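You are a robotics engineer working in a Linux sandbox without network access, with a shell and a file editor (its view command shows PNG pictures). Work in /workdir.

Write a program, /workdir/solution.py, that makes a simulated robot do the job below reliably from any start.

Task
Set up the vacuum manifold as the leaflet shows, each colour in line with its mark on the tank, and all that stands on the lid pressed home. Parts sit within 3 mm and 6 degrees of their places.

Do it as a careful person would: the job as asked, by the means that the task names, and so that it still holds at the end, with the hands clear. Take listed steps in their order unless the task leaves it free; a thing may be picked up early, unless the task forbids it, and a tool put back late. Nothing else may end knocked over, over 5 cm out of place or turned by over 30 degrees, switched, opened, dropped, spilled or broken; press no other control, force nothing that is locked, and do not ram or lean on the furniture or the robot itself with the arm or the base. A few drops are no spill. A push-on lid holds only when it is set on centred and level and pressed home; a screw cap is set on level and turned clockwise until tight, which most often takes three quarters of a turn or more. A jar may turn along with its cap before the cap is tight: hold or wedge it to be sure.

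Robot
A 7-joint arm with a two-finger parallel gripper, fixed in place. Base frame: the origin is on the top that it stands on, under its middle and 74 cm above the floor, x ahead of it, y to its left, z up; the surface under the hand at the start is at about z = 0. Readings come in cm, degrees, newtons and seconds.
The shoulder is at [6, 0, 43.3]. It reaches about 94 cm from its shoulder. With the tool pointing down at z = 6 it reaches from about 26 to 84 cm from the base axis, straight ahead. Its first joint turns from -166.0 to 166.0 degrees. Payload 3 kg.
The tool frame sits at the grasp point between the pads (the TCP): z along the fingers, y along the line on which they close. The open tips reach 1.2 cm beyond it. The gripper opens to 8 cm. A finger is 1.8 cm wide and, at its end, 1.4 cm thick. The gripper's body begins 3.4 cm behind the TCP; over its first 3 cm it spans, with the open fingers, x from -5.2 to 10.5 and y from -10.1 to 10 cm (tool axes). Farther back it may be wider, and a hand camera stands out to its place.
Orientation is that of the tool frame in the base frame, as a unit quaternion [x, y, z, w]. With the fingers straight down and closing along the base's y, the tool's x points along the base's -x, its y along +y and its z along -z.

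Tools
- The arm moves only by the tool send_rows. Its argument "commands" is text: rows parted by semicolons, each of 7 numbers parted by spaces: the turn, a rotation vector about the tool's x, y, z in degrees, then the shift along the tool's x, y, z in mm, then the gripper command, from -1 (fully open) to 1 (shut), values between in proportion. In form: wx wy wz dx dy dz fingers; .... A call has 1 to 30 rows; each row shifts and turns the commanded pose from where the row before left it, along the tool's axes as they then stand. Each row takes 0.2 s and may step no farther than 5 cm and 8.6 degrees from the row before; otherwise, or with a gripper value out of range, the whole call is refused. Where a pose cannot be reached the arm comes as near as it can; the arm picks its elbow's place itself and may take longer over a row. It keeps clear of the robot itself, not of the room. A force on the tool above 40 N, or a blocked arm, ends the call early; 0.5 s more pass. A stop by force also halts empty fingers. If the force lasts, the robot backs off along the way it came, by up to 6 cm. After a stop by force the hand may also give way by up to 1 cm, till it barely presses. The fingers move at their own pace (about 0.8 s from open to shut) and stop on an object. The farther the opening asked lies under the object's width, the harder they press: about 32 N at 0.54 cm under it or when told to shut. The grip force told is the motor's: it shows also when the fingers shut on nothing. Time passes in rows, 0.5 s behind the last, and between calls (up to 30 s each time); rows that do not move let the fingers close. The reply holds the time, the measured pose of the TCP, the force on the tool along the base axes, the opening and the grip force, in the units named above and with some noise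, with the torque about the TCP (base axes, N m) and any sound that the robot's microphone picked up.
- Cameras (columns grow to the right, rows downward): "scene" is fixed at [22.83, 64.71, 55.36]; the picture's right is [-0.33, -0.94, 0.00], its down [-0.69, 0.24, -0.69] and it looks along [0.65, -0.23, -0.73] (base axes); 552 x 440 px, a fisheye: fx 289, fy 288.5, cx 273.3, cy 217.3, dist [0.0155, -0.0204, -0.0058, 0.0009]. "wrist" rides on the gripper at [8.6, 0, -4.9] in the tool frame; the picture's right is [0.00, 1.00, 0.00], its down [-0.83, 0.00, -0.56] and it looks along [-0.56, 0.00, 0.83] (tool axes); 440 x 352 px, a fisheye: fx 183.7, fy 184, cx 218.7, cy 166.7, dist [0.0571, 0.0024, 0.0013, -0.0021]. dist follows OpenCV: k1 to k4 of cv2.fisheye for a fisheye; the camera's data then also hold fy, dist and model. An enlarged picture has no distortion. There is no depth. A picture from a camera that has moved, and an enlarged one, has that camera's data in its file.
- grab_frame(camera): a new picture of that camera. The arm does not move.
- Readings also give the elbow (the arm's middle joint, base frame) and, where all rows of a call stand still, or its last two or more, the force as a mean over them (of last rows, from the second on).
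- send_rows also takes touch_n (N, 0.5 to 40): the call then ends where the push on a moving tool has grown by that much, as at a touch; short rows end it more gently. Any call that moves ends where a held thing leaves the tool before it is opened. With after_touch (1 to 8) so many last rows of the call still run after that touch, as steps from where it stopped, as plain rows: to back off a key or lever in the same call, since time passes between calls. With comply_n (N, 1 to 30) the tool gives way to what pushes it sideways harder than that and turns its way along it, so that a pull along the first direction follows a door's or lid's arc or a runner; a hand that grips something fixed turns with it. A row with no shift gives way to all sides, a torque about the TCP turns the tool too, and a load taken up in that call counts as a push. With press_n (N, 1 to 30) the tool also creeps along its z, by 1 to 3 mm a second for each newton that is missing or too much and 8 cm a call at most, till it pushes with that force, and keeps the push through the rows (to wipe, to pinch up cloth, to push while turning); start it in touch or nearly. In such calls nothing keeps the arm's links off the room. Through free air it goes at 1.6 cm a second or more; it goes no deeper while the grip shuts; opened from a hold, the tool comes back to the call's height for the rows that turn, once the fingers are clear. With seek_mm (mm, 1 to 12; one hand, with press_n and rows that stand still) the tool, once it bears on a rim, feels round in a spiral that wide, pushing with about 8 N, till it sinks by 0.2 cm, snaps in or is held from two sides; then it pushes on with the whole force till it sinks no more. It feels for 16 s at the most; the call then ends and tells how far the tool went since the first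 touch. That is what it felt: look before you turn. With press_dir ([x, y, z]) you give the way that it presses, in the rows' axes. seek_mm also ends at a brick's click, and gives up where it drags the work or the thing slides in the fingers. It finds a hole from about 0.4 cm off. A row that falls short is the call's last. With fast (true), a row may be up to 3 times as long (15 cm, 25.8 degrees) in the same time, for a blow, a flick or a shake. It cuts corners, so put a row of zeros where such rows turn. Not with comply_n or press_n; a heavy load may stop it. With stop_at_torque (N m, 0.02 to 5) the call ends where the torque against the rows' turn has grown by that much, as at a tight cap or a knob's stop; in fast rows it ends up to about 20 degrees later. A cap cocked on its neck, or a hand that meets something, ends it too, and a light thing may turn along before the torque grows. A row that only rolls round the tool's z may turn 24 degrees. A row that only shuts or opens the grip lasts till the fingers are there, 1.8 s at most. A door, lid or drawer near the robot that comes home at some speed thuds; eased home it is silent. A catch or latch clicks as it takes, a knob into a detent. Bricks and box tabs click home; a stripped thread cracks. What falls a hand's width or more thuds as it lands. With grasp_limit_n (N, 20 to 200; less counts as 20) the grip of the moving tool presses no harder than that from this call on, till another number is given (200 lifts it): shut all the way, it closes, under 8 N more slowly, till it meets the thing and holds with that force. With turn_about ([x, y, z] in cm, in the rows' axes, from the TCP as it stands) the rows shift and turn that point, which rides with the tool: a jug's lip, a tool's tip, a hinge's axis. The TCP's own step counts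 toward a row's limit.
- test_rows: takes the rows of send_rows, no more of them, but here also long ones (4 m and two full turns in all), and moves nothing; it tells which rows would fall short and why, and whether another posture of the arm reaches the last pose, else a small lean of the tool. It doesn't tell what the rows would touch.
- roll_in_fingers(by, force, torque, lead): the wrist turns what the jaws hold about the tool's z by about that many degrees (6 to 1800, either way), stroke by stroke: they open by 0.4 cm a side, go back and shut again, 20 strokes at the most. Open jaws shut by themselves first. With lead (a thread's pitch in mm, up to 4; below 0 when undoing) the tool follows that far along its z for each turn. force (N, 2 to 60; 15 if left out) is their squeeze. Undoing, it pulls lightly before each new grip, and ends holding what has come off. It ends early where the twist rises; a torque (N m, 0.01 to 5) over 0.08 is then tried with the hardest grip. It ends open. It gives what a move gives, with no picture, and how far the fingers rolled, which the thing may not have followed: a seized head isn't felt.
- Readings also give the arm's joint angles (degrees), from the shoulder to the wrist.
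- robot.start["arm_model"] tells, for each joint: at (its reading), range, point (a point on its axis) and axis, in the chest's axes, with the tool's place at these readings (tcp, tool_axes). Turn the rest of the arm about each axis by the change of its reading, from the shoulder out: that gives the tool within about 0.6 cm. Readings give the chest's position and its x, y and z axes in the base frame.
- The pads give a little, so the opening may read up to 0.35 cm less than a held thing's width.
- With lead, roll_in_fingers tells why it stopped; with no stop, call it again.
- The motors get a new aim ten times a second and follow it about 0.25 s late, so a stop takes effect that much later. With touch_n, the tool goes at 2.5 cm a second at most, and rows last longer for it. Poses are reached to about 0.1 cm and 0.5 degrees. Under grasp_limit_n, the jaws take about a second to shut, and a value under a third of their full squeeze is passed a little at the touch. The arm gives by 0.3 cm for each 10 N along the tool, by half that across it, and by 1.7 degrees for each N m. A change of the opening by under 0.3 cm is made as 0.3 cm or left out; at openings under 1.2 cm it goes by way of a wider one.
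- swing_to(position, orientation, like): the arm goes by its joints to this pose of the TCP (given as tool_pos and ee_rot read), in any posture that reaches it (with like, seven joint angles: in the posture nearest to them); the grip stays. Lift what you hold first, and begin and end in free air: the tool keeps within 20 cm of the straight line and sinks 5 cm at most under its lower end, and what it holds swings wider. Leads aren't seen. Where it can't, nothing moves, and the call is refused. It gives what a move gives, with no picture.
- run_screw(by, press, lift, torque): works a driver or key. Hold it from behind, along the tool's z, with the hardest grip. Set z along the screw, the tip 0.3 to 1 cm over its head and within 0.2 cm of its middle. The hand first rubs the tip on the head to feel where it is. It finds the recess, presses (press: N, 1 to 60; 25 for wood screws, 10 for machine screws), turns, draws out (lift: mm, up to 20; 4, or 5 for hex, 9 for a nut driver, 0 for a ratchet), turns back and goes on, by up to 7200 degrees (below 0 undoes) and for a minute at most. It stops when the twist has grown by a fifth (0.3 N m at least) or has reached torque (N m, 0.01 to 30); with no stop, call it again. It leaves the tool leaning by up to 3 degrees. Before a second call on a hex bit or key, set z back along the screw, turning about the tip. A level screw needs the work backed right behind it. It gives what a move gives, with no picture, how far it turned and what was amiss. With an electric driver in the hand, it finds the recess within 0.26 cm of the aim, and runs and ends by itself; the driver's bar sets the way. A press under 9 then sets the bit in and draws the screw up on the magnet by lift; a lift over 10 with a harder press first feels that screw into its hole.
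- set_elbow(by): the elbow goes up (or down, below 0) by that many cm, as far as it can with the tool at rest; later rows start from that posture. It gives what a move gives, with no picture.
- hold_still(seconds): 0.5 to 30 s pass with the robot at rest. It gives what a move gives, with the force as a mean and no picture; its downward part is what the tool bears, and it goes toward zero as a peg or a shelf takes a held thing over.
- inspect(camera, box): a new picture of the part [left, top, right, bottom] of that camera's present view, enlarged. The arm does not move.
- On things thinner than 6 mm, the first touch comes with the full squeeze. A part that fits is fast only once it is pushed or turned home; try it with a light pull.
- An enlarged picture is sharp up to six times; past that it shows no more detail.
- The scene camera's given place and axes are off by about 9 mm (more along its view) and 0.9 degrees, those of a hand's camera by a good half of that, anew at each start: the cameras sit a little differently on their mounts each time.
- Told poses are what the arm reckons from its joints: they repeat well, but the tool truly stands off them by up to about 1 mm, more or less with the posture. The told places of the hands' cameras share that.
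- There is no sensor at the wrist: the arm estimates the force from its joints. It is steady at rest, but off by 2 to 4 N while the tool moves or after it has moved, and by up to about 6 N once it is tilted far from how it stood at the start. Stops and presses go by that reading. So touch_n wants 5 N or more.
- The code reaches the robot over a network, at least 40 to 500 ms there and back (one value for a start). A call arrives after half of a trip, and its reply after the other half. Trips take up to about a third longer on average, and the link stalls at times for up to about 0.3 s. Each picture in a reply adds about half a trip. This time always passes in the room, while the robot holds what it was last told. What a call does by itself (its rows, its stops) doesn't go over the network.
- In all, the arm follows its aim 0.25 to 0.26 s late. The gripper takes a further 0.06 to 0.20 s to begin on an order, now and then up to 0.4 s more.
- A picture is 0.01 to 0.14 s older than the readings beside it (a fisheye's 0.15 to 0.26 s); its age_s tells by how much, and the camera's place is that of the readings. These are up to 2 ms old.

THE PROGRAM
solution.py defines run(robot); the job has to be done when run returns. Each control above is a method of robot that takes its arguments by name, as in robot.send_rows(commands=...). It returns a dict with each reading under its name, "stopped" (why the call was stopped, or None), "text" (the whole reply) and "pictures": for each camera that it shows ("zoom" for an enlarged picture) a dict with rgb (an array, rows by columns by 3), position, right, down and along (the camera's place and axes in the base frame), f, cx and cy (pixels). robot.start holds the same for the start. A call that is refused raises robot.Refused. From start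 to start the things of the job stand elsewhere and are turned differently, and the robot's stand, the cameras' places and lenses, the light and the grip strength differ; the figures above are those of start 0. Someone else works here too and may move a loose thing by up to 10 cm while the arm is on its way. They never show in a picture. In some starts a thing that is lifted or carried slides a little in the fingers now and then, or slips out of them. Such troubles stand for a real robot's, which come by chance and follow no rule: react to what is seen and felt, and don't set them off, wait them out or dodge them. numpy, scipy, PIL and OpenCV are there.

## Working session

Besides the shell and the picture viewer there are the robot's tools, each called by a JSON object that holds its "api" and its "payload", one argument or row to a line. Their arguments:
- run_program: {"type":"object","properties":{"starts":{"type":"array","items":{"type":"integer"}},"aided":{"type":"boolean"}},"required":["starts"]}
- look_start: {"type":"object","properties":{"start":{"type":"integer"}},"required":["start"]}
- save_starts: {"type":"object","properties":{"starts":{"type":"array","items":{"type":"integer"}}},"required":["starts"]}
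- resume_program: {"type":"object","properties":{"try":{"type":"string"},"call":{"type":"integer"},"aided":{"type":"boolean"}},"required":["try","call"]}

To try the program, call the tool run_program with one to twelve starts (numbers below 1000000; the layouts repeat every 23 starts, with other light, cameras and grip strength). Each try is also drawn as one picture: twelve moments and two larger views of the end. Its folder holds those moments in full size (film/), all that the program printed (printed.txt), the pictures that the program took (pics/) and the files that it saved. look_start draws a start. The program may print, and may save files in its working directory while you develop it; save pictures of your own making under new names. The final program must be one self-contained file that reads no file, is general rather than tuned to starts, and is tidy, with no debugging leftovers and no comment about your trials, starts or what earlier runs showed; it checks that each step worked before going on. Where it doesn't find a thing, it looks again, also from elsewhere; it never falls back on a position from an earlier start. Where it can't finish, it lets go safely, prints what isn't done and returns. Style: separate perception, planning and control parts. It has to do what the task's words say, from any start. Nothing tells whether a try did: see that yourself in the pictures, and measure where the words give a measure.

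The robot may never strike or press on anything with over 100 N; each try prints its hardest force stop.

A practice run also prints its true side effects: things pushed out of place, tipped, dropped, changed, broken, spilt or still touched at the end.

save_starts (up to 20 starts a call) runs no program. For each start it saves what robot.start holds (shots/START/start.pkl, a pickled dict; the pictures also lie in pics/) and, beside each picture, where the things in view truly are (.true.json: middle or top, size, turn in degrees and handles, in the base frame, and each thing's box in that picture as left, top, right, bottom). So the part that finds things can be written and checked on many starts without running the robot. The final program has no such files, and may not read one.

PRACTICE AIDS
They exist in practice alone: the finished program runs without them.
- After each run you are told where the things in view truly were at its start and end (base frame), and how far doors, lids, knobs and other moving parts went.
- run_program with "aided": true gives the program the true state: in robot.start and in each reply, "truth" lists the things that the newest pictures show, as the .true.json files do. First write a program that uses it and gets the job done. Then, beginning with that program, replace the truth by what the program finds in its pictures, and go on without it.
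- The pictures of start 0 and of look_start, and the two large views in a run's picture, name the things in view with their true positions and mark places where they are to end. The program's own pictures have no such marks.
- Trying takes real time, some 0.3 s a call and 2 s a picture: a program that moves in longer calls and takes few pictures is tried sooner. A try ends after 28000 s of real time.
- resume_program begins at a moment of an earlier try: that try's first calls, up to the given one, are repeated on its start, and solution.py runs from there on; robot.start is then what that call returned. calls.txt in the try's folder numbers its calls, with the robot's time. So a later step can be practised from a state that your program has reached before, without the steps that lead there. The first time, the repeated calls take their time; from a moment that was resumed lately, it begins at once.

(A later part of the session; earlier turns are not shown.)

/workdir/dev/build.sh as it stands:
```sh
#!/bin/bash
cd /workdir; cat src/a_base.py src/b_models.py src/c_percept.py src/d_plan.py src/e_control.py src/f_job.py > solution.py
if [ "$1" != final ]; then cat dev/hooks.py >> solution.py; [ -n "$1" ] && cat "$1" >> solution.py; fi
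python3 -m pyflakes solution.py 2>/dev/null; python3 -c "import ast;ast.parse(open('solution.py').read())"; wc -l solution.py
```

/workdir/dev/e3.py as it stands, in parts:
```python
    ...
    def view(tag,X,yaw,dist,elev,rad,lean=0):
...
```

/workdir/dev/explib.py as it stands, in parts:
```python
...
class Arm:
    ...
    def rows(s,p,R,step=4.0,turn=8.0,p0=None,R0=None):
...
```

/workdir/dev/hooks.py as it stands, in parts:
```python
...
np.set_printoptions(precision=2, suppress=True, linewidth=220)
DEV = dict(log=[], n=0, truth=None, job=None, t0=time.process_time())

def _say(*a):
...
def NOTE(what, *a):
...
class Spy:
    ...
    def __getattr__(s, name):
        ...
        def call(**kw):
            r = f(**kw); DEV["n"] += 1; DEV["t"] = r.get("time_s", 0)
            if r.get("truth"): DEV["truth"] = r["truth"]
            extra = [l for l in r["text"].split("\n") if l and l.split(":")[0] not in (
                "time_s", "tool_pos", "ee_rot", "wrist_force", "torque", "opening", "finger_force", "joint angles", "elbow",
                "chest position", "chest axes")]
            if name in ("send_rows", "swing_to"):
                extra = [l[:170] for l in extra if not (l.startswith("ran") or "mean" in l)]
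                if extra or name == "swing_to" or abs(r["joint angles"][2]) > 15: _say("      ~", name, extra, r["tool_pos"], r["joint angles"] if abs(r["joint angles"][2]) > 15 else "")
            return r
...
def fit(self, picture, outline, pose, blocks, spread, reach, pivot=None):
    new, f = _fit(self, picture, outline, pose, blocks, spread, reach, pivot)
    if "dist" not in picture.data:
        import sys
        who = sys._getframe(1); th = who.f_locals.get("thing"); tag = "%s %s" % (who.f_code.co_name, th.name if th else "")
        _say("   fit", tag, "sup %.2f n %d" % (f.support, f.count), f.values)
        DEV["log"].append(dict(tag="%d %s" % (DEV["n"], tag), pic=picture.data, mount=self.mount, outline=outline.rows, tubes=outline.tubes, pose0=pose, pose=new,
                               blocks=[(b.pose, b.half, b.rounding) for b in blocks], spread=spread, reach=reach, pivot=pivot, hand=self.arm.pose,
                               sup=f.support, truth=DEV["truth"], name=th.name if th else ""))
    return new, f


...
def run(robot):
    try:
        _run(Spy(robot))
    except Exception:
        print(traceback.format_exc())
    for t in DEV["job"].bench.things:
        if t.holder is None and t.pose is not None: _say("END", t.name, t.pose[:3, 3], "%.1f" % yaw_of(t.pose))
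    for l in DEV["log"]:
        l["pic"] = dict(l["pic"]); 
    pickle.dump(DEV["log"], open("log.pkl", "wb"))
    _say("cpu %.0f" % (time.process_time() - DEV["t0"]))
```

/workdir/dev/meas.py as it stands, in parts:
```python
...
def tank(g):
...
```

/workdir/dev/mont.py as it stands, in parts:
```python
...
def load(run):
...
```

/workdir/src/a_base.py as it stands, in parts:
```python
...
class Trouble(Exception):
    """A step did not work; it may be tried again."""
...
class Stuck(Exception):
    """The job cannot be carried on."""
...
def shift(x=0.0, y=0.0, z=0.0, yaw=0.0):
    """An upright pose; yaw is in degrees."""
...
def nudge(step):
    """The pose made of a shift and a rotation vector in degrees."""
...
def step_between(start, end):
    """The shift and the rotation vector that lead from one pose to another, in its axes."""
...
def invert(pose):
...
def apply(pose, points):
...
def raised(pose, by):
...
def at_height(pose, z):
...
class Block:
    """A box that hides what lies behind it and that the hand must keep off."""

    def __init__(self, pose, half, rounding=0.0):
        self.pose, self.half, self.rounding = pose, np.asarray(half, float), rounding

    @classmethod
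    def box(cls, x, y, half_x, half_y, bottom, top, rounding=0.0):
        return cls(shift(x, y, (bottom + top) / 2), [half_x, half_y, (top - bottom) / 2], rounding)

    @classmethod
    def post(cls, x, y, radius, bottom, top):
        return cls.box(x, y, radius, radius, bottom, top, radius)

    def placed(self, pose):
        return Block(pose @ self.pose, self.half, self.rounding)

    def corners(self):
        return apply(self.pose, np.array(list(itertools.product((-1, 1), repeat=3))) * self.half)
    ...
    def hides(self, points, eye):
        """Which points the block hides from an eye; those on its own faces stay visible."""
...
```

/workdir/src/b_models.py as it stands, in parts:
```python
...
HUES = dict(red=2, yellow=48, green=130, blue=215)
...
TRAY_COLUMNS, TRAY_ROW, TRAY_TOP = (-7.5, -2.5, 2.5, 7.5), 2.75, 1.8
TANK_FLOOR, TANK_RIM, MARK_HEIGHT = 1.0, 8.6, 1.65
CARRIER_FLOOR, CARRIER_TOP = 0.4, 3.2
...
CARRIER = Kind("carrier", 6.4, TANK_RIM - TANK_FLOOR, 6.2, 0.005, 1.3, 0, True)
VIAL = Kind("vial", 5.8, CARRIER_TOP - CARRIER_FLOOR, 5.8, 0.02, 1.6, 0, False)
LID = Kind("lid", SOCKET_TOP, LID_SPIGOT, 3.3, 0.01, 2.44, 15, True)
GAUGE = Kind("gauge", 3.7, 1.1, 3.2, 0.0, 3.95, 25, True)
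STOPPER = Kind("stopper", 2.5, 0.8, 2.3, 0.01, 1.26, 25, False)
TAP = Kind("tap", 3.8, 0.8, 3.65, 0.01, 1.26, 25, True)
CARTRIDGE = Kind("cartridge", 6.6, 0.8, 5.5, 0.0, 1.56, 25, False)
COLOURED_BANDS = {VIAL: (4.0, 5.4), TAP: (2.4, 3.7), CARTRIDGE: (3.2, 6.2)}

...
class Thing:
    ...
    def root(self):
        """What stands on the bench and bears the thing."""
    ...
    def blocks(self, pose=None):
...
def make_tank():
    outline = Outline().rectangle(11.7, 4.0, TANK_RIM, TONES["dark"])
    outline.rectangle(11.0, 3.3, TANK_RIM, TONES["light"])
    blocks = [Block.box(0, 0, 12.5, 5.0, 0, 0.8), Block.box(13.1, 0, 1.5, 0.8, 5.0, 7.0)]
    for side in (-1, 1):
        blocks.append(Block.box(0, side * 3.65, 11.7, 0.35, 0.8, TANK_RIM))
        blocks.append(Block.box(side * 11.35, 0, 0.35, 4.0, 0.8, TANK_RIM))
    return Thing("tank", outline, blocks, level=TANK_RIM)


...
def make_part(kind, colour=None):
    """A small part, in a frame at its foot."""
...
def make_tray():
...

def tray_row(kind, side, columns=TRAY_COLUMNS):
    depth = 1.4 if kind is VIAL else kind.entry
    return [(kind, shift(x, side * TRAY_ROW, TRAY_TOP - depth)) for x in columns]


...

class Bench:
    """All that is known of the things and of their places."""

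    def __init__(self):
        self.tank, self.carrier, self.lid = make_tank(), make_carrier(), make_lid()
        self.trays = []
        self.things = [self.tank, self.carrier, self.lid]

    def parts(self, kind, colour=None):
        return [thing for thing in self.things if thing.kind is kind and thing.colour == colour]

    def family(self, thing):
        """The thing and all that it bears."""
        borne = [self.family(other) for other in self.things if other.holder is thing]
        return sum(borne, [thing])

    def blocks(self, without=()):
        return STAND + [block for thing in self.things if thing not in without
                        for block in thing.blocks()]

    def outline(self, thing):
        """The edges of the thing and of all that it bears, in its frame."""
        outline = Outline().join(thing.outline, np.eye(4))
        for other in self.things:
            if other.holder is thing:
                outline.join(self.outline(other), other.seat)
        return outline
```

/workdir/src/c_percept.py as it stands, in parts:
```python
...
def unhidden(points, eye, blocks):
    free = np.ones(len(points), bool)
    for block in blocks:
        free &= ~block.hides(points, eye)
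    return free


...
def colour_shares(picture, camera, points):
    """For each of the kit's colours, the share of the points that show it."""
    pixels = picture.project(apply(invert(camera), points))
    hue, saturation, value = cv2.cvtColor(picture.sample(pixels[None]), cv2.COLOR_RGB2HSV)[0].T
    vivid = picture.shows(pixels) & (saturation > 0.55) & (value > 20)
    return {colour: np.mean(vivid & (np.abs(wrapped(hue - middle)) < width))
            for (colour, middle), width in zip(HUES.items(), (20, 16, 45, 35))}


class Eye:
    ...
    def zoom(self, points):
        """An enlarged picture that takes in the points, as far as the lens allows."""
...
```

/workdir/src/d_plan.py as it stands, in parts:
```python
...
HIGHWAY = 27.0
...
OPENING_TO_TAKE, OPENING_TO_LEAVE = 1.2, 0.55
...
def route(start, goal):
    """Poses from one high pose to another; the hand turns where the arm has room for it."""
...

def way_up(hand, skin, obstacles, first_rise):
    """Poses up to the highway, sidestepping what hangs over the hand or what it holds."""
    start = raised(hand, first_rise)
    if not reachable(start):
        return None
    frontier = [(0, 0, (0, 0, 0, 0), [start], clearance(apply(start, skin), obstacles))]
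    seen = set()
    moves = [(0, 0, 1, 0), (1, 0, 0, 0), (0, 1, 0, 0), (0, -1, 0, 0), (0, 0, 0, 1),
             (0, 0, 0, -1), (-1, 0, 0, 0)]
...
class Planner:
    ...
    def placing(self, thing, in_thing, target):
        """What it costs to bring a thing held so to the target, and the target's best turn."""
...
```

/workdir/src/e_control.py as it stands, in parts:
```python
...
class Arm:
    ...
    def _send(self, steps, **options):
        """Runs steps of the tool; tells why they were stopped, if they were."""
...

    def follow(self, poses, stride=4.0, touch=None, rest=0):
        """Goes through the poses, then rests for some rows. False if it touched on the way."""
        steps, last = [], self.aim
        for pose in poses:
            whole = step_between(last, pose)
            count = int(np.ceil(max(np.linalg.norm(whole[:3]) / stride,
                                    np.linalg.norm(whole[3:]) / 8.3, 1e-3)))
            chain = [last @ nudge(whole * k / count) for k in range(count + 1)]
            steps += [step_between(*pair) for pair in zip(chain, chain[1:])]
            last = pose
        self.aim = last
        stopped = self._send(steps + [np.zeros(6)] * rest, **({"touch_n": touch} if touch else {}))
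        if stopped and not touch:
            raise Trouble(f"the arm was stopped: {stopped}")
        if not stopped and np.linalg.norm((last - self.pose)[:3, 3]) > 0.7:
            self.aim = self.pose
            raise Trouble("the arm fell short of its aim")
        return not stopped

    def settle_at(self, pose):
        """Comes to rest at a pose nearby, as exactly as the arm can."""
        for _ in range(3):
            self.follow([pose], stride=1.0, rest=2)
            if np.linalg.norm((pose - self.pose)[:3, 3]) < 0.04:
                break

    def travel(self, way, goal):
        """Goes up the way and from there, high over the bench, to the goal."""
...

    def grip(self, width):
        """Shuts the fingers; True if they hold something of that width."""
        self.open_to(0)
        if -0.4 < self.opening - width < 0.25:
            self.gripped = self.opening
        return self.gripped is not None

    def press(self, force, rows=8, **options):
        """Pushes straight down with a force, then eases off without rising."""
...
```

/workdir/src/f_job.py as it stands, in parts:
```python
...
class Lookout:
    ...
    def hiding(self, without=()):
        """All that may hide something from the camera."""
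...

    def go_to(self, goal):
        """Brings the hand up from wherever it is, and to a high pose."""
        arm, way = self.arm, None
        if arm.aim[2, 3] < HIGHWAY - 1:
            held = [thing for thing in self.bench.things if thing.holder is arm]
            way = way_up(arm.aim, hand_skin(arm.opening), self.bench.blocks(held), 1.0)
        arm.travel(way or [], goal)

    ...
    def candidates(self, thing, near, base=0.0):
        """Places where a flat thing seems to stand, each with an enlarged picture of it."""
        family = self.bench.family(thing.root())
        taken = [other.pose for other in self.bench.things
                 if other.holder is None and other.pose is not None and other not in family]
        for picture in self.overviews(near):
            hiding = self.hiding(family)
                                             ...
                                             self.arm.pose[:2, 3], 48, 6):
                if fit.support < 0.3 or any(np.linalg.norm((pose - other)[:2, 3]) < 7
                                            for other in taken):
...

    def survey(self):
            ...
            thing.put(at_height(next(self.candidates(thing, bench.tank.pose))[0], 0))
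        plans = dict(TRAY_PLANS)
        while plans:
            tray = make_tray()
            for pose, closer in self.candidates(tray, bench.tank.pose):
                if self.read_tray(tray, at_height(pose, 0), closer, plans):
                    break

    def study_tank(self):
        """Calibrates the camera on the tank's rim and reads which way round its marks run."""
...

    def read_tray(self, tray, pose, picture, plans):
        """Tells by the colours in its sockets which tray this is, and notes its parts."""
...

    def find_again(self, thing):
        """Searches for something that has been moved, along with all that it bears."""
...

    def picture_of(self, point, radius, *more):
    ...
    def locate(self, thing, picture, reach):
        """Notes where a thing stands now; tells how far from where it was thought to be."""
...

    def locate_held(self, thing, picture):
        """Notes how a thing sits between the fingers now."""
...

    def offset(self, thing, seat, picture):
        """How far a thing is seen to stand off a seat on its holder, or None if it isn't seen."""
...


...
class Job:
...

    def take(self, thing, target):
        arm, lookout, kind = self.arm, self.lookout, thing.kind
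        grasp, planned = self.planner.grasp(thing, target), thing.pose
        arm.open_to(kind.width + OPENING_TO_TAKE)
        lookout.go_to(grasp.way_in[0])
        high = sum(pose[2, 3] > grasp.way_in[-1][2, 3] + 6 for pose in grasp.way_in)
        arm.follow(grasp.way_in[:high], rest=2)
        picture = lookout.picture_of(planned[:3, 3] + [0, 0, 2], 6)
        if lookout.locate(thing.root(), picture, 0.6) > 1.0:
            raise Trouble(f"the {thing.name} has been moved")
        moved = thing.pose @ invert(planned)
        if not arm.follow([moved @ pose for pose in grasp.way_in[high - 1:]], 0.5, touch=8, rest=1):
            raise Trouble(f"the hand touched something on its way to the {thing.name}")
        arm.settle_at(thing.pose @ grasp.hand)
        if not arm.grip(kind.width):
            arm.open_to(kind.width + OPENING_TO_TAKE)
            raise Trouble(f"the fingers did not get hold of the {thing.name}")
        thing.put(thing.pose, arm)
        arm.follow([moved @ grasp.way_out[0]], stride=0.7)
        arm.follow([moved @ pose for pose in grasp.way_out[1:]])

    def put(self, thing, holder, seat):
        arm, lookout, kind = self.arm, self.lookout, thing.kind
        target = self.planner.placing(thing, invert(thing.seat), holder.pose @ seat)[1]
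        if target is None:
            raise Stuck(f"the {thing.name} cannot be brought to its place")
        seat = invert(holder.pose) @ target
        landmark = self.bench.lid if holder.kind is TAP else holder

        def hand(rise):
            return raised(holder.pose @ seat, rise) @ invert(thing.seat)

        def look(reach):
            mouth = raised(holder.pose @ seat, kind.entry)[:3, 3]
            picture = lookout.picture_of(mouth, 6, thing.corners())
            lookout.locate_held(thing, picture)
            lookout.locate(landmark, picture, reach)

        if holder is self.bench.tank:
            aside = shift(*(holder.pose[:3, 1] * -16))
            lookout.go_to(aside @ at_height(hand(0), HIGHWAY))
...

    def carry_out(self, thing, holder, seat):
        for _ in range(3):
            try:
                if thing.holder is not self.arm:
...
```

```bash
cd /workdir; python3 - <<'E'
import re
def sub(f,a,b):
    s=open(f).read(); assert a in s,(f,a); open(f,'w').write(s.replace(a,b,1))
B='src/b_models.py'; F='src/f_job.py'; C='src/c_percept.py'; Ee='src/e_control.py'
sub(B,"MARK_HEIGHT = 1.0,","MARK_HEIGHT = 1.2,")
sub(B,"COLOURED_BANDS = {VIAL: (4.0, 5.4), TAP: (2.4, 3.7), CARTRIDGE: (3.2, 6.2)}","COLOURED_BANDS = {VIAL: (4.0, 5.4), TAP: (2.4, 3.7), CARTRIDGE: (3.2, 6.2)}")
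sub(B,'''        blocks.append(Block.box(0, side * 3.65, 11.7, 0.35, 0.8, TANK_RIM))
        blocks.append(Block.box(side * 11.35, 0, 0.35, 4.0, 0.8, TANK_RIM))''','''        blocks.append(Block.box(0, side * 3.65, 11.7, 0.35, TANK_RIM - 0.6, TANK_RIM))
        blocks.append(Block.box(side * 11.35, 0, 0.35, 4.0, TANK_RIM - 0.6, TANK_RIM))
        for wall in (Block.box(0, side * 3.65, 11.7, 0.35, 0.8, TANK_RIM - 0.6),
                     Block.box(side * 11.35, 0, 0.35, 4.0, 0.8, TANK_RIM - 0.6)):
            blocks.append(Block(wall.pose, wall.half, clear=True))''')
A='src/a_base.py'
sub(A,'''    """A box that hides what lies behind it and that the hand must keep off."""

    def __init__(self, pose, half, rounding=0.0):
        self.pose, self.half, self.rounding = pose, np.asarray(half, float), rounding
''','''    """A box or a post that the hand must keep off. Unless it is clear it blocks the view."""

    def __init__(self, pose, half, rounding=0.0, clear=False):
        self.pose, self.half = pose, np.asarray(half, float)
        self.rounding, self.clear = rounding, clear
''')
sub(A,"self.half, self.rounding)\n\n    def corners","self.half, self.rounding, self.clear)\n\n    def corners")
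sub(C,"        free &= ~block.hides(points, eye)","        if not block.clear:\n            free &= ~block.hides(points, eye)")
sub(C,"(saturation > 0.55)","(saturation > 0.5)")
s=open(F).read()
a=s.index("        plans = dict(TRAY_PLANS)"); b=s.index("    def study_tank")
s=s[:a]+'''        plans = dict(TRAY_PLANS)
        for pose, closer in self.candidates(make_tray(), bench.tank.pose):
            self.read_tray(at_height(pose, 0), closer, plans)
            if not plans:
                break

'''+s[b:]
s=s.replace('''        taken = [other.pose for other in self.bench.things
                 if other.holder is None and other.pose is not None and other not in family]
''','')
s=s.replace('''                if fit.support < 0.3 or any(''','''                taken = [other.pose for other in self.bench.things
                         if other.holder is None and other.pose is not None and other not in family]
                if fit.support < 0.3 or any(''')
a=s.index("    def read_tray"); b=s.index("    def find_again")
s=s[:a]+'''    def read_colours(self, picture, kind, poses):
        """The colours of four parts that stand at the poses, and how plainly they show."""
        camera, shares = self.eye.camera(picture), []
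        for pose in poses:
            x, y, _ = apply(invert(pose), camera[:3, 3])
            x, y = np.array([x, y]) * kind.width / 2 / np.hypot(x, y)
            band = [[x, y, z] for z in np.linspace(*COLOURED_BANDS[kind], 8)]
            shares.append(colour_shares(picture, camera, apply(pose, band)))
        totals = sorted((sum(share[colour] for share, colour in zip(shares, order)), order)
                        for order in itertools.permutations(HUES))
        return totals[-1][1], totals[-1][0] - totals[-2][0]

    def read_tray(self, pose, picture, plans):
        """Tells by its parts which tray this is and which way round, and notes them."""
        for name, turned in itertools.product(plans, (pose, pose @ shift(yaw=180))):
            tray, parts, plainness = make_tray(), [], []
            tray.name = name
            tray.put(turned)
            for kind, seats in plans[name].items():
                colours = [None] * len(seats)
                if kind in COLOURED_BANDS:
                    colours, plain = self.read_colours(picture, kind, [turned @ s for s in seats])
                    plainness.append(plain)
                for seat, colour in zip(seats, colours):
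                    parts.append(make_part(kind, colour))
                    parts[-1].holder, parts[-1].seat = tray, seat
            if min(plainness) < 0.5:
                continue
            self.bench.things += [tray, *parts]
            turned, fit = self.eye.fit(picture, self.bench.outline(tray), turned, self.hiding(),
                                       [0.3, 0.3, 0.08, 0.01, 0.01, 1], 0.2)
            if fit.support > 0.55:
                tray.put(turned)
                del plans[name]
                return
            del self.bench.things[-1 - len(parts):]

'''+s[b:]
a=s.index("    def locate_held"); b=s.index("    def offset")
s=s[:a]+'''    def locate_held(self, thing):
        """Notes how a thing sits between the fingers, if it has slid since it was gripped."""
        picture = self.eye.zoom(thing.corners())
        pose, fit = self.eye.fit(picture, thing.outline, thing.pose, self.hiding(),
                                 [0.05, 0.03, 0.2, 0.3, 1, 1], 0.35, self.arm.pose)
        sight = self.eye.camera(picture)[:3, 3] - thing.corners()
        slide = np.cross(thing.corners(pose) - thing.corners(), sight)
        slide = (np.linalg.norm(slide, axis=1) / np.linalg.norm(sight, axis=1)).max()
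        NOTE("slide %.2f" % slide)
        if fit.support > 0.4 and (slide > 0.2 or thing.kind in (CARRIER, LID)):
            thing.put(pose, self.arm)
        return fit.support > 0.4

'''+s[b:]
a=s.index("    def take(self"); b=s.index("    def carry_out")
s=s[:a]+'''    def take(self, thing, target):
        arm, lookout, kind = self.arm, self.lookout, thing.kind
        grasp, planned = self.planner.grasp(thing, target), thing.pose
        high = sum(pose[2, 3] > grasp.way_in[-1][2, 3] + 5.5 for pose in grasp.way_in)
        arm.set_fingers(kind.width + OPENING_TO_TAKE)
        lookout.go_to(*grasp.way_in[:high])
        picture = lookout.picture_of(planned[:3, 3] + [0, 0, 2], 6)
        if lookout.locate(thing.root(), picture, 0.6) > 1.0:
            raise Trouble(f"the {thing.name} has been moved")
        moved = thing.pose @ invert(planned)
        if not arm.follow([moved @ pose for pose in grasp.way_in[high - 1:]], 0.5, touch=8):
            raise Trouble(f"the hand touched something on its way to the {thing.name}")
        if not arm.grip(kind.width):
            arm.open_to(kind.width + OPENING_TO_TAKE)
            raise Trouble(f"the fingers did not get hold of the {thing.name}")
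        thing.put(thing.pose, arm)
        NOTE("gripped", thing, thing.pose @ grasp.hand)
        thing.seat[1, 3] = 0.0
        arm.follow([moved @ pose for pose in grasp.way_out], stride=3.0, ease_in=True)

    def put(self, thing, holder, seat):
        arm, lookout, kind = self.arm, self.lookout, thing.kind
        target = self.planner.placing(thing, invert(thing.seat), holder.pose @ seat)[1]
        if target is None:
            raise Stuck(f"the {thing.name} cannot be brought to its place")
        seat = invert(holder.pose) @ target
        landmark = self.bench.lid if holder.kind is TAP else holder

        def hand(rise):
            return raised(holder.pose @ seat, rise) @ invert(thing.seat)

        def look(reach):
            mouth = raised(holder.pose @ seat, kind.entry)[:3, 3]
            lookout.locate(landmark, lookout.picture_of(mouth, 7), reach)

        if holder is self.bench.tank:
            aside = shift(*(holder.pose[:3, 1] * -16))
            lookout.go_to(aside @ at_height(hand(0), HIGHWAY), aside @ at_height(hand(0), 21))
            lookout.locate(holder, lookout.eye.zoom(holder.corners()), 0.8)
            arm.follow([at_height(hand(0), 21), hand(kind.entry + 1.5)], rest=2)
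        else:
            lookout.go_to(at_height(hand(0), HIGHWAY))
            look(0.8)
            arm.follow([at_height(hand(0), HIGHWAY), hand(kind.entry + 1.2)], rest=2)
            look(0.25)
        lookout.locate_held(thing)
        arm.follow([hand(kind.entry + 0.5)], stride=1.0, rest=1)
        NOTE("aligned", thing, hand(kind.entry + 0.5))
        arm.follow([hand(kind.entry + 0.45), hand(-0.4)], stride=0.3 if kind.entry < 2 else 0.5, touch=7)
        NOTE("inserted", thing, hand(0))
        if (arm.pose - hand(0))[2, 3] > kind.entry - 0.2 and kind is not LID:
            arm.press(10, seek_mm=4)
            NOTE("sought", thing, hand(0))
        if kind.press:
            for force in (12, 22, 30, 2):
                arm.press(force, 5)
                NOTE("pressed %d" % force, thing, hand(0))
        thing.holder, thing.seat = holder, seat
        arm.open_to(kind.width + OPENING_TO_LEAVE)
        NOTE("opened", thing, arm.pose)
        arm.follow([raised(arm.aim, 7)], ease_in=True, rest=2)
        picture = lookout.picture_of(thing.pose[:3, 3] + [0, 0, 2], 6, thing.corners())
        lookout.locate(landmark, picture, 0.25)
        NOTE("offset", lookout.offset(thing, seat, picture))

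'''+s[b:]
s=s.replace('''    def go_to(self, goal):
        """Brings the hand up from wherever it is, and to a high pose."""''','''    def go_to(self, *goals):
        """Brings the hand up from wherever it is, over to a high pose, and on through others."""''').replace("arm.travel(way or [], goal)","arm.travel(way or [], goals)")
s=s.replace("        for _ in range(3):\n            try:","        for _ in range(2):\n            try:")
open(F,'w').write(s)
s=open(B).read()
a=s.index("def tray_row"); b=s.index("class Bench")
s=s[:a]+'''def tray_row(side, depth, columns=TRAY_COLUMNS):
    return [shift(x, side * TRAY_ROW, TRAY_TOP - depth) for x in columns]


TRAY_PLANS = {
    "vial tray": {VIAL: tray_row(1, 1.4), TAP: tray_row(-1, TAP.entry)},
    "cartridge tray": {CARTRIDGE: tray_row(1, CARTRIDGE.entry),
                       STOPPER: tray_row(-1, STOPPER.entry, TRAY_COLUMNS[:2]),
                       GAUGE: tray_row(-1, GAUGE.entry, [6.0])},
}


'''+s[b:]
open(B,'w').write(s)
s=open(Ee).read()
a=s.index("    def follow("); b=s.index("        self.aim = last\n")
s=s[:a]+'''    def follow(self, poses, stride=4.5, touch=None, rest=0, ease_in=False):
        """Goes through the poses, then rests for some rows. False if it touched on the way."""
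        chain = [self.aim]
        for last, pose in itertools.pairwise(straightened([self.aim, *poses])):
            whole = step_between(last, pose)
            count = int(np.ceil(max(np.linalg.norm(whole[:3]) / stride,
                                    np.linalg.norm(whole[3:]) / 8.3, 1e-3)))
            shares = np.arange(1, count + 1) / count
            if ease_in and len(chain) == 1:
                shares = np.r_[0.15 / count, 0.45 / count, shares]
            chain += [last @ nudge(whole * share) for share in shares]
        steps, last = [step_between(*pair) for pair in itertools.pairwise(chain)], chain[-1]
'''+s[b:]
a=s.index("    def settle_at("); b=s.index("    def grip(")
s=s[:a]+'''    def travel(self, way, goals):
        """Goes up the way, high over the bench to the first goal, and on through the others."""
        self.follow([*way, *route(way[-1] if way else self.aim, goals[0]), *goals[1:]], rest=2)

    def set_fingers(self, opening):
        """Has the fingers go to an opening during the next move."""
        self.gripped = None
        self.fingers = float(np.clip(1 - opening / 4, -1, 1))

    def open_to(self, opening):
        self.set_fingers(opening)
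        self._send([np.zeros(6)])

'''+s[b:]
open(Ee,'w').write(s)
sub('src/d_plan.py',"def way_up(",'''def straightened(poses):
    """The poses without those that lie on the straight way between their neighbours."""
    kept = poses[:1]
    for pose, after in itertools.pairwise(poses[1:]):
        part, whole = step_between(kept[-1], pose), step_between(kept[-1], after)
        share = np.clip(part @ whole / (whole @ whole + 1e-12), 0, 1)
        if np.linalg.norm(part - share * whole) > 0.01:
            kept.append(pose)
    return kept + poses[-1:]


def way_up(''')
sub('dev/hooks.py','''if not (l.startswith("ran") or "mean" in l)]''','''if not (l.startswith("ran") or "mean" in l or l.startswith("joints allow"))]
                extra = [l.replace("the force on the tool changed by as much as was asked; the commanded pose now lies on the row's line, as far along as the tool got", "TOUCH") for l in extra]''')
sub('dev/hooks.py','''DEV["t"] = r.get("time_s", 0)''','''DEV["t"] = r.get("time_s", DEV.get("t", 0))''')
sub('dev/hooks.py','''l[:170] for''','''l[:260] for''')
sub('dev/hooks.py','''(b.pose, b.half, b.rounding)''','''(b.pose, b.half, b.rounding, b.clear)''')
sub('dev/hooks.py','''    for t in DEV["job"].bench.things:''','''    _say("wall", time.time() - DEV["w0"], DEV["w0"])
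    for t in DEV["job"].bench.things:''')
sub('dev/hooks.py','''t0=time.process_time())''','''t0=time.process_time(), w0=time.time())''')
E
cat > dev/x_short.py <<'E'

_steps = leaflet_steps
def leaflet_steps(bench):
    s = _steps(bench); x = DEV["job"].arm.robot.start["tool_pos"]
    return [s[i] for i in ([0, 1, 3] if abs(x[1] - START_Y) < 0.05 else [5, 6, 7, 9, 13])]
E
python3 - <<'E'
import pickle
y=pickle.load(open('/workdir/shots/1/start.pkl','rb'))['tool_pos'][1]
open('/workdir/dev/x_short.py','a').write(f"START_Y = {y}\n")
E
dev/build.sh dev/x_short.py
```

```text
1356 solution.py
```

{"api": "run_program", "payload": {
  "starts": [1,8],
  "aided": true
}}

```text
start 1: the program ran to its end; ended at 113 s after 65 calls; force stops 0; side effects: none; picture: runs/009_start1/film.png
truly, at the start (base frame, cm): manifold tank middle [35.3, -40.5, 4.3], turned 132.0 degrees; vial carrier middle [57.8, -62.8, 3.2], turned 132.0 degrees; manifold lid middle [8.7, -24.1, 1.9], turned 139.0 degrees; red vial middle [54.3, -40.8, 3.3], turned 120.0 degrees; yellow vial middle [59.2, -49.5, 3.3], turned 120.0 degrees; green vial middle [51.8, -36.5, 3.3], turned 120.0 degrees; blue vial middle [56.8, -45.2, 3.3], turned 120.0 degrees; red tap middle [61.8, -42.3, 2.9], turned 120.0 degrees; red cartridge middle [32.7, -17.5, 4.3], turned 124.0 degrees; yellow tap middle [56.9, -33.6, 2.9], turned 120.0 degrees; yellow cartridge middle [38.3, -25.8, 4.3], turned 124.0 degrees; green tap middle [64.3, -46.7, 2.9], turned 120.0 degrees; green cartridge middle [35.5, -21.6, 4.3], turned 124.0 degrees; blue tap middle [59.3, -38.0, 2.9], turned 120.0 degrees; blue cartridge middle [41.1, -29.9, 4.3], turned 124.0 degrees; black stopper middle [45.7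, -26.8, 2.3], turned 124.0 degrees
truly, at the end (base frame, cm): manifold tank middle [35.3, -40.5, 4.3], turned 132.0 degrees; vial carrier middle [36.0, -41.3, 4.4], turned 132.0 degrees; manifold lid middle [8.7, -24.1, 1.9], turned 139.0 degrees; red vial middle [40.4, -46.4, 4.5], turned 72.0 degrees; yellow vial middle [59.2, -49.5, 3.3], turned 120.0 degrees; green vial middle [33.5, -38.7, 4.5], turned 86.0 degrees; blue vial middle [56.8, -45.2, 3.3], turned 120.0 degrees; red tap middle [61.8, -42.3, 2.9], turned 120.0 degrees; red cartridge middle [32.7, -17.5, 4.3], turned 124.0 degrees; yellow tap middle [56.9, -33.6, 2.9], turned 120.0 degrees; yellow cartridge middle [38.3, -25.8, 4.3], turned 124.0 degrees; green tap middle [64.3, -46.7, 2.9], turned 120.0 degrees; green cartridge middle [35.5, -21.6, 4.3], turned 124.0 degrees; blue tap middle [59.3, -38.0, 2.9], turned 120.0 degrees; blue cartridge middle [41.1, -29.9, 4.3], turned 124.0 degrees; black stopper middle [45.7, -26.8, 2.3], turned 124.0 degrees
  offset [ 0.02 -0.    0.03  0.04 -0.13  0.01]
[34 56] GRASP red vial [ 63.29 -40.18   6.26  20.3    0.  ] ways 12 11
[36 63]    fit locate vial tray sup 0.81 n 362 [ 0.07 -0.01  0.13 -0.    0.   -0.02]
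[38 68]    gripped d [0.   0.06 0.02] F [1.1 0.2 0.2] op 1.44
[39 70]       ~ send_rows [] [54.22, -40.75, 27.11] [-59.9, 26.7, 21.1, 108.6, -12.4, 46.8, 28.1]
[41 73]    fit locate carrier sup 0.92 n 146 [-0.07 -0.08  0.04 -0.    0.   -0.07]
[43 75]    fit locate carrier sup 0.69 n 87 [ 0.05  0.09  0.07 -0.   -0.    0.05]
[44 75]    fit locate_held red vial sup 0.36 n 23 [-0.01 -0.03 -0.08  0.09  0.1   0.04]
[44 75]    slide 0.09
[45 77]    aligned d [-0.02 -0.    0.01] F [ 1.9  0.5 -0.1] op 1.44
[46 80]       ~ send_rows ['stopped in row 9: TOUCH'] [40.53, -46.35, 7.55] 
[46 80]    inserted d [-0.02 -0.02  0.06] F [ 1.9 -0.3  1.1] op 1.44
[47 81]    opened d [0. 0. 0.] F [2.6 0.9 0. ] op 2.15
[49 83]    fit locate carrier sup 0.66 n 112 [-0.01 -0.03  0.05 -0.    0.   -0.14]
[49 83]    fit offset red vial sup 0.72 n 39 [ 0.01  0.06  0.03 -0.24 -0.71  0.  ]
[49 83]    offset [ 0.01  0.06  0.03 -0.24 -0.71  0.  ]
[49 83] GRASP green vial [ 58.56 -38.44   6.33  22.06   0.  ] ways 12 11
[51 89]    fit locate vial tray sup 0.76 n 253 [-0.04  0.03  0.13 -0.   -0.   -0.02]
[53 95]    gripped d [-0.05 -0.04  0.02] F [ 2.7 -0.6 -0.6] op 1.44
[54 97]       ~ send_rows [] [51.99, -36.49, 26.97] [-60.1, 20.4, 22.3, 118.5, -11.0, 43.5, 29.4]
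[56 100]    fit locate carrier sup 0.80 n 197 [-0.04  0.    0.05 -0.    0.    0.02]
[58 102]    fit locate carrier sup 0.70 n 164 [ 0.05  0.06  0.07 -0.    0.   -0.18]
[59 102]    fit locate_held green vial sup 0.40 n 22 [ 0.01 -0.04 -0.05 -0.16  0.14 -0.  ]
[59 102]    slide 0.06
[60 104]    aligned d [0.05 0.03 0.06] F [ 2.8 -0.3 -0.8] op 1.44
[61 107]       ~ send_rows ['stopped in row 9: TOUCH'] [33.48, -38.71, 7.53] 
[61 107]    inserted d [-0.07 -0.05  0.04] F [ 0.6 -0.4  1.6] op 1.44
[62 108]    opened d [0. 0. 0.] F [0.6 0.3 0.1] op 2.15
[64 110]    fit locate carrier sup 0.64 n 184 [ 0.03 -0.03  0.06 -0.    0.    0.17]
[64 110]    fit offset green vial sup 0.60 n 35 [ 0.03  0.04 -0.06 -0.43 -0.67  0.  ]
[64 110]    offset [ 0.03  0.04 -0.06 -0.43 -0.67  0.  ]
[65 112] wall 253.83125925064087 1798293242.000197
[65 112] END tank [ 35.97 -41.3    0.06] 131.8
[65 112] END lid [  8.73 -24.05   0.  ] 139.1
[65 112] END cartridge tray [ 39.23 -22.15   0.12] 124.3
[65 112] END vial tray [ 57.94 -41.63   0.13] 119.5
[65 112] cpu 9

start 8: the program ran to its end; ended at 176 s after 103 calls; force stops 0; side effects: none; picture: runs/009_start8/film.png
truly, at the start (base frame, cm): manifold tank middle [23.3, -51.4, 4.3], turned 134.0 degrees; vial carrier middle [46.7, -67.0, 3.2], turned 117.0 degrees; manifold lid middle [4.2, -29.4, 1.9], turned 140.0 degrees; red vial middle [47.4, -48.8, 3.3], turned 119.0 degrees; yellow vial middle [52.3, -57.5, 3.3], turned 119.0 degrees; green vial middle [44.9, -44.4, 3.3], turned 119.0 degrees; blue vial middle [49.9, -53.1, 3.3], turned 119.0 degrees; red tap middle [54.9, -50.3, 2.9], turned 119.0 degrees; red cartridge middle [13.3, -22.8, 4.3], turned 129.0 degrees; yellow tap middle [50.0, -41.6, 2.9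], turned 119.0 degrees; yellow cartridge middle [19.6, -30.5, 4.3], turned 129.0 degrees; green tap middle [57.4, -54.6, 2.9], turned 119.0 degrees; green cartridge middle [16.4, -26.7, 4.3], turned 129.0 degrees; blue tap middle [52.4, -45.9, 2.9], turned 119.0 degrees; blue cartridge middle [22.8, -34.4, 4.3], turned 129.0 degrees; black stopper middle [27.0, -30.9, 2.3], turned 129.0 degrees
truly, at the end (base frame, cm): manifold tank middle [23.3, -51.5, 4.3], turned 134.0 degrees; vial carrier middle [46.7, -67.0, 3.2], turned 117.0 degrees; manifold lid middle [23.9, -52.3, 9.9], turned 134.0 degrees; red vial middle [47.4, -48.8, 3.3], turned 119.0 degrees; yellow vial middle [52.3, -57.5, 3.3], turned 119.0 degrees; green vial middle [44.9, -44.4, 3.3], turned 119.0 degrees; blue vial middle [49.9, -53.1, 3.3], turned 119.0 degrees; red tap middle [28.8, -57.0, 11.7], turned 134.0 degrees; red cartridge middle [13.3, -22.8, 4.3], turned 129.0 degrees; yellow tap middle [50.0, -41.6, 2.9], turned 119.0 degrees; yellow cartridge middle [19.6, -30.5, 4.3], turned 129.0 degrees; green tap middle [57.4, -54.6, 2.9], turned 119.0 degrees; green cartridge middle [16.4, -26.7, 4.3], turned 129.0 degrees; blue tap middle [52.4, -45.9, 2.9], turned 119.0 degrees; blue cartridge middle [22.8, -34.4, 4.3], turned 129.0 degrees; black stopper middle [30.8, -59.6, 11.1], turned 88.0 degrees
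it locate_held red tap sup 0.60 n 40 [ 0.   -0.03 -0.08  0.17  0.66 -0.02]
[86 149]    slide 0.09
[87 151]       ~ send_rows [] [28.61, -57.2, 14.94] [-14.5, 61.7, -59.5, 106.7, 66.5, 55.2, -59.8]
[87 151]    aligned d [ 0.    0.03 -0.01] F [-1.2 -0.1  0.1] op 1.22
[88 152]       ~ send_rows ['stopped in row 5: TOUCH'] [28.58, -57.29, 14.22] [-15.5, 62.2, -58.6, 105.8, 66.3, 55.5, -60.1]
[88 152]    inserted d [-0.03 -0.06  0.57] F [-1.7  1.6  1.7] op 1.22
[89 154]       ~ send_rows [] [28.62, -57.28, 13.72] [-15.9, 62.6, -58.0, 105.5, 66.6, 55.2, -60.2]
[89 154]    pressed 12 d [ 0.01 -0.05  0.07] F [-1.   1.9 11.4] op 1.22
[90 156]       ~ send_rows ['heard: snap'] [28.64, -57.29, 13.6] [-16.1, 62.5, -57.7, 105.5, 66.8, 55.0, -60.4]
[90 156]    pressed 22 d [ 0.03 -0.06 -0.05] F [ 0.   5.7 20.8] op 1.22
[91 157]       ~ send_rows [] [28.64, -57.32, 13.6] [-16.2, 62.5, -57.7, 105.4, 66.6, 55.1, -60.3]
[91 157]    pressed 30 d [ 0.03 -0.09 -0.05] F [-1.2 13.  30.6] op 1.22
[92 159]       ~ send_rows [] [28.63, -57.28, 13.61] [-16.1, 62.3, -57.6, 105.6, 66.5, 54.7, -60.2]
[92 159]    pressed 2 d [ 0.02 -0.05 -0.04] F [-1.5  0.7  1.4] op 1.22
[93 160]       ~ send_rows [] [28.64, -57.27, 13.6] [-16.1, 62.3, -57.6, 105.6, 66.5, 54.7, -60.2]
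[93 160]    opened d [0. 0. 0.] F [-1.9 -0.2  1.2] op 1.82
[94 162]       ~ send_rows [] [28.58, -57.32, 20.56] [-12.2, 56.6, -64.2, 107.8, 60.9, 59.3, -58.3]
[95 162]    fit locate lid sup 0.39 n 200 [ 0.06  0.02 -0.02 -0.   -0.   -0.03]
the lid is not where it was
[96 164]       ~ send_rows [] [23.86, -52.2, 40.05] [-7.7, 48.2, -84.0, 99.0, 39.2, 96.9, -28.6]
[98 164]    fit candidates lid sup 0.66 n 194 [-0.13 -0.11 -0.04 -0.    0.    0.7 ]
[98 164] GRASP red tap [ 61.5  -68.43  13.55 -22.4    0.  ] ways 8 8
[99 171]       ~ send_rows [] [28.68, -57.16, 19.61] [-12.5, 56.7, -62.9, 108.3, 61.9, 57.8, -58.5]
[100 171]    fit locate tank sup 0.39 n 195 [ 0.03  0.06 -0.01 -0.   -0.   -0.06]
the tank is not where it was
[101 174]       ~ send_rows [] [23.93, -52.3, 40.09] [-8.4, 47.5, -83.0, 98.3, 38.4, 97.0, -28.8]
[103 174]    fit candidates lid sup 0.65 n 192 [-0.15 -0.04 -0.01 -0.    0.    0.06]
Not done: the red tap could not be put in its place
[103 174] wall 409.87260007858276 1798293240.553476
[103 174] END tank [ 23.9  -52.32  -0.  ] 134.0
[103 174] END carrier [ 46.77 -66.85   0.  ] 117.4
[103 174] END cartridge tray [ 20.08 -26.86   0.08] 129.6
[103 174] END vial tray [ 51.01 -49.55   0.11] 119.7
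[103 174] cpu 19
```

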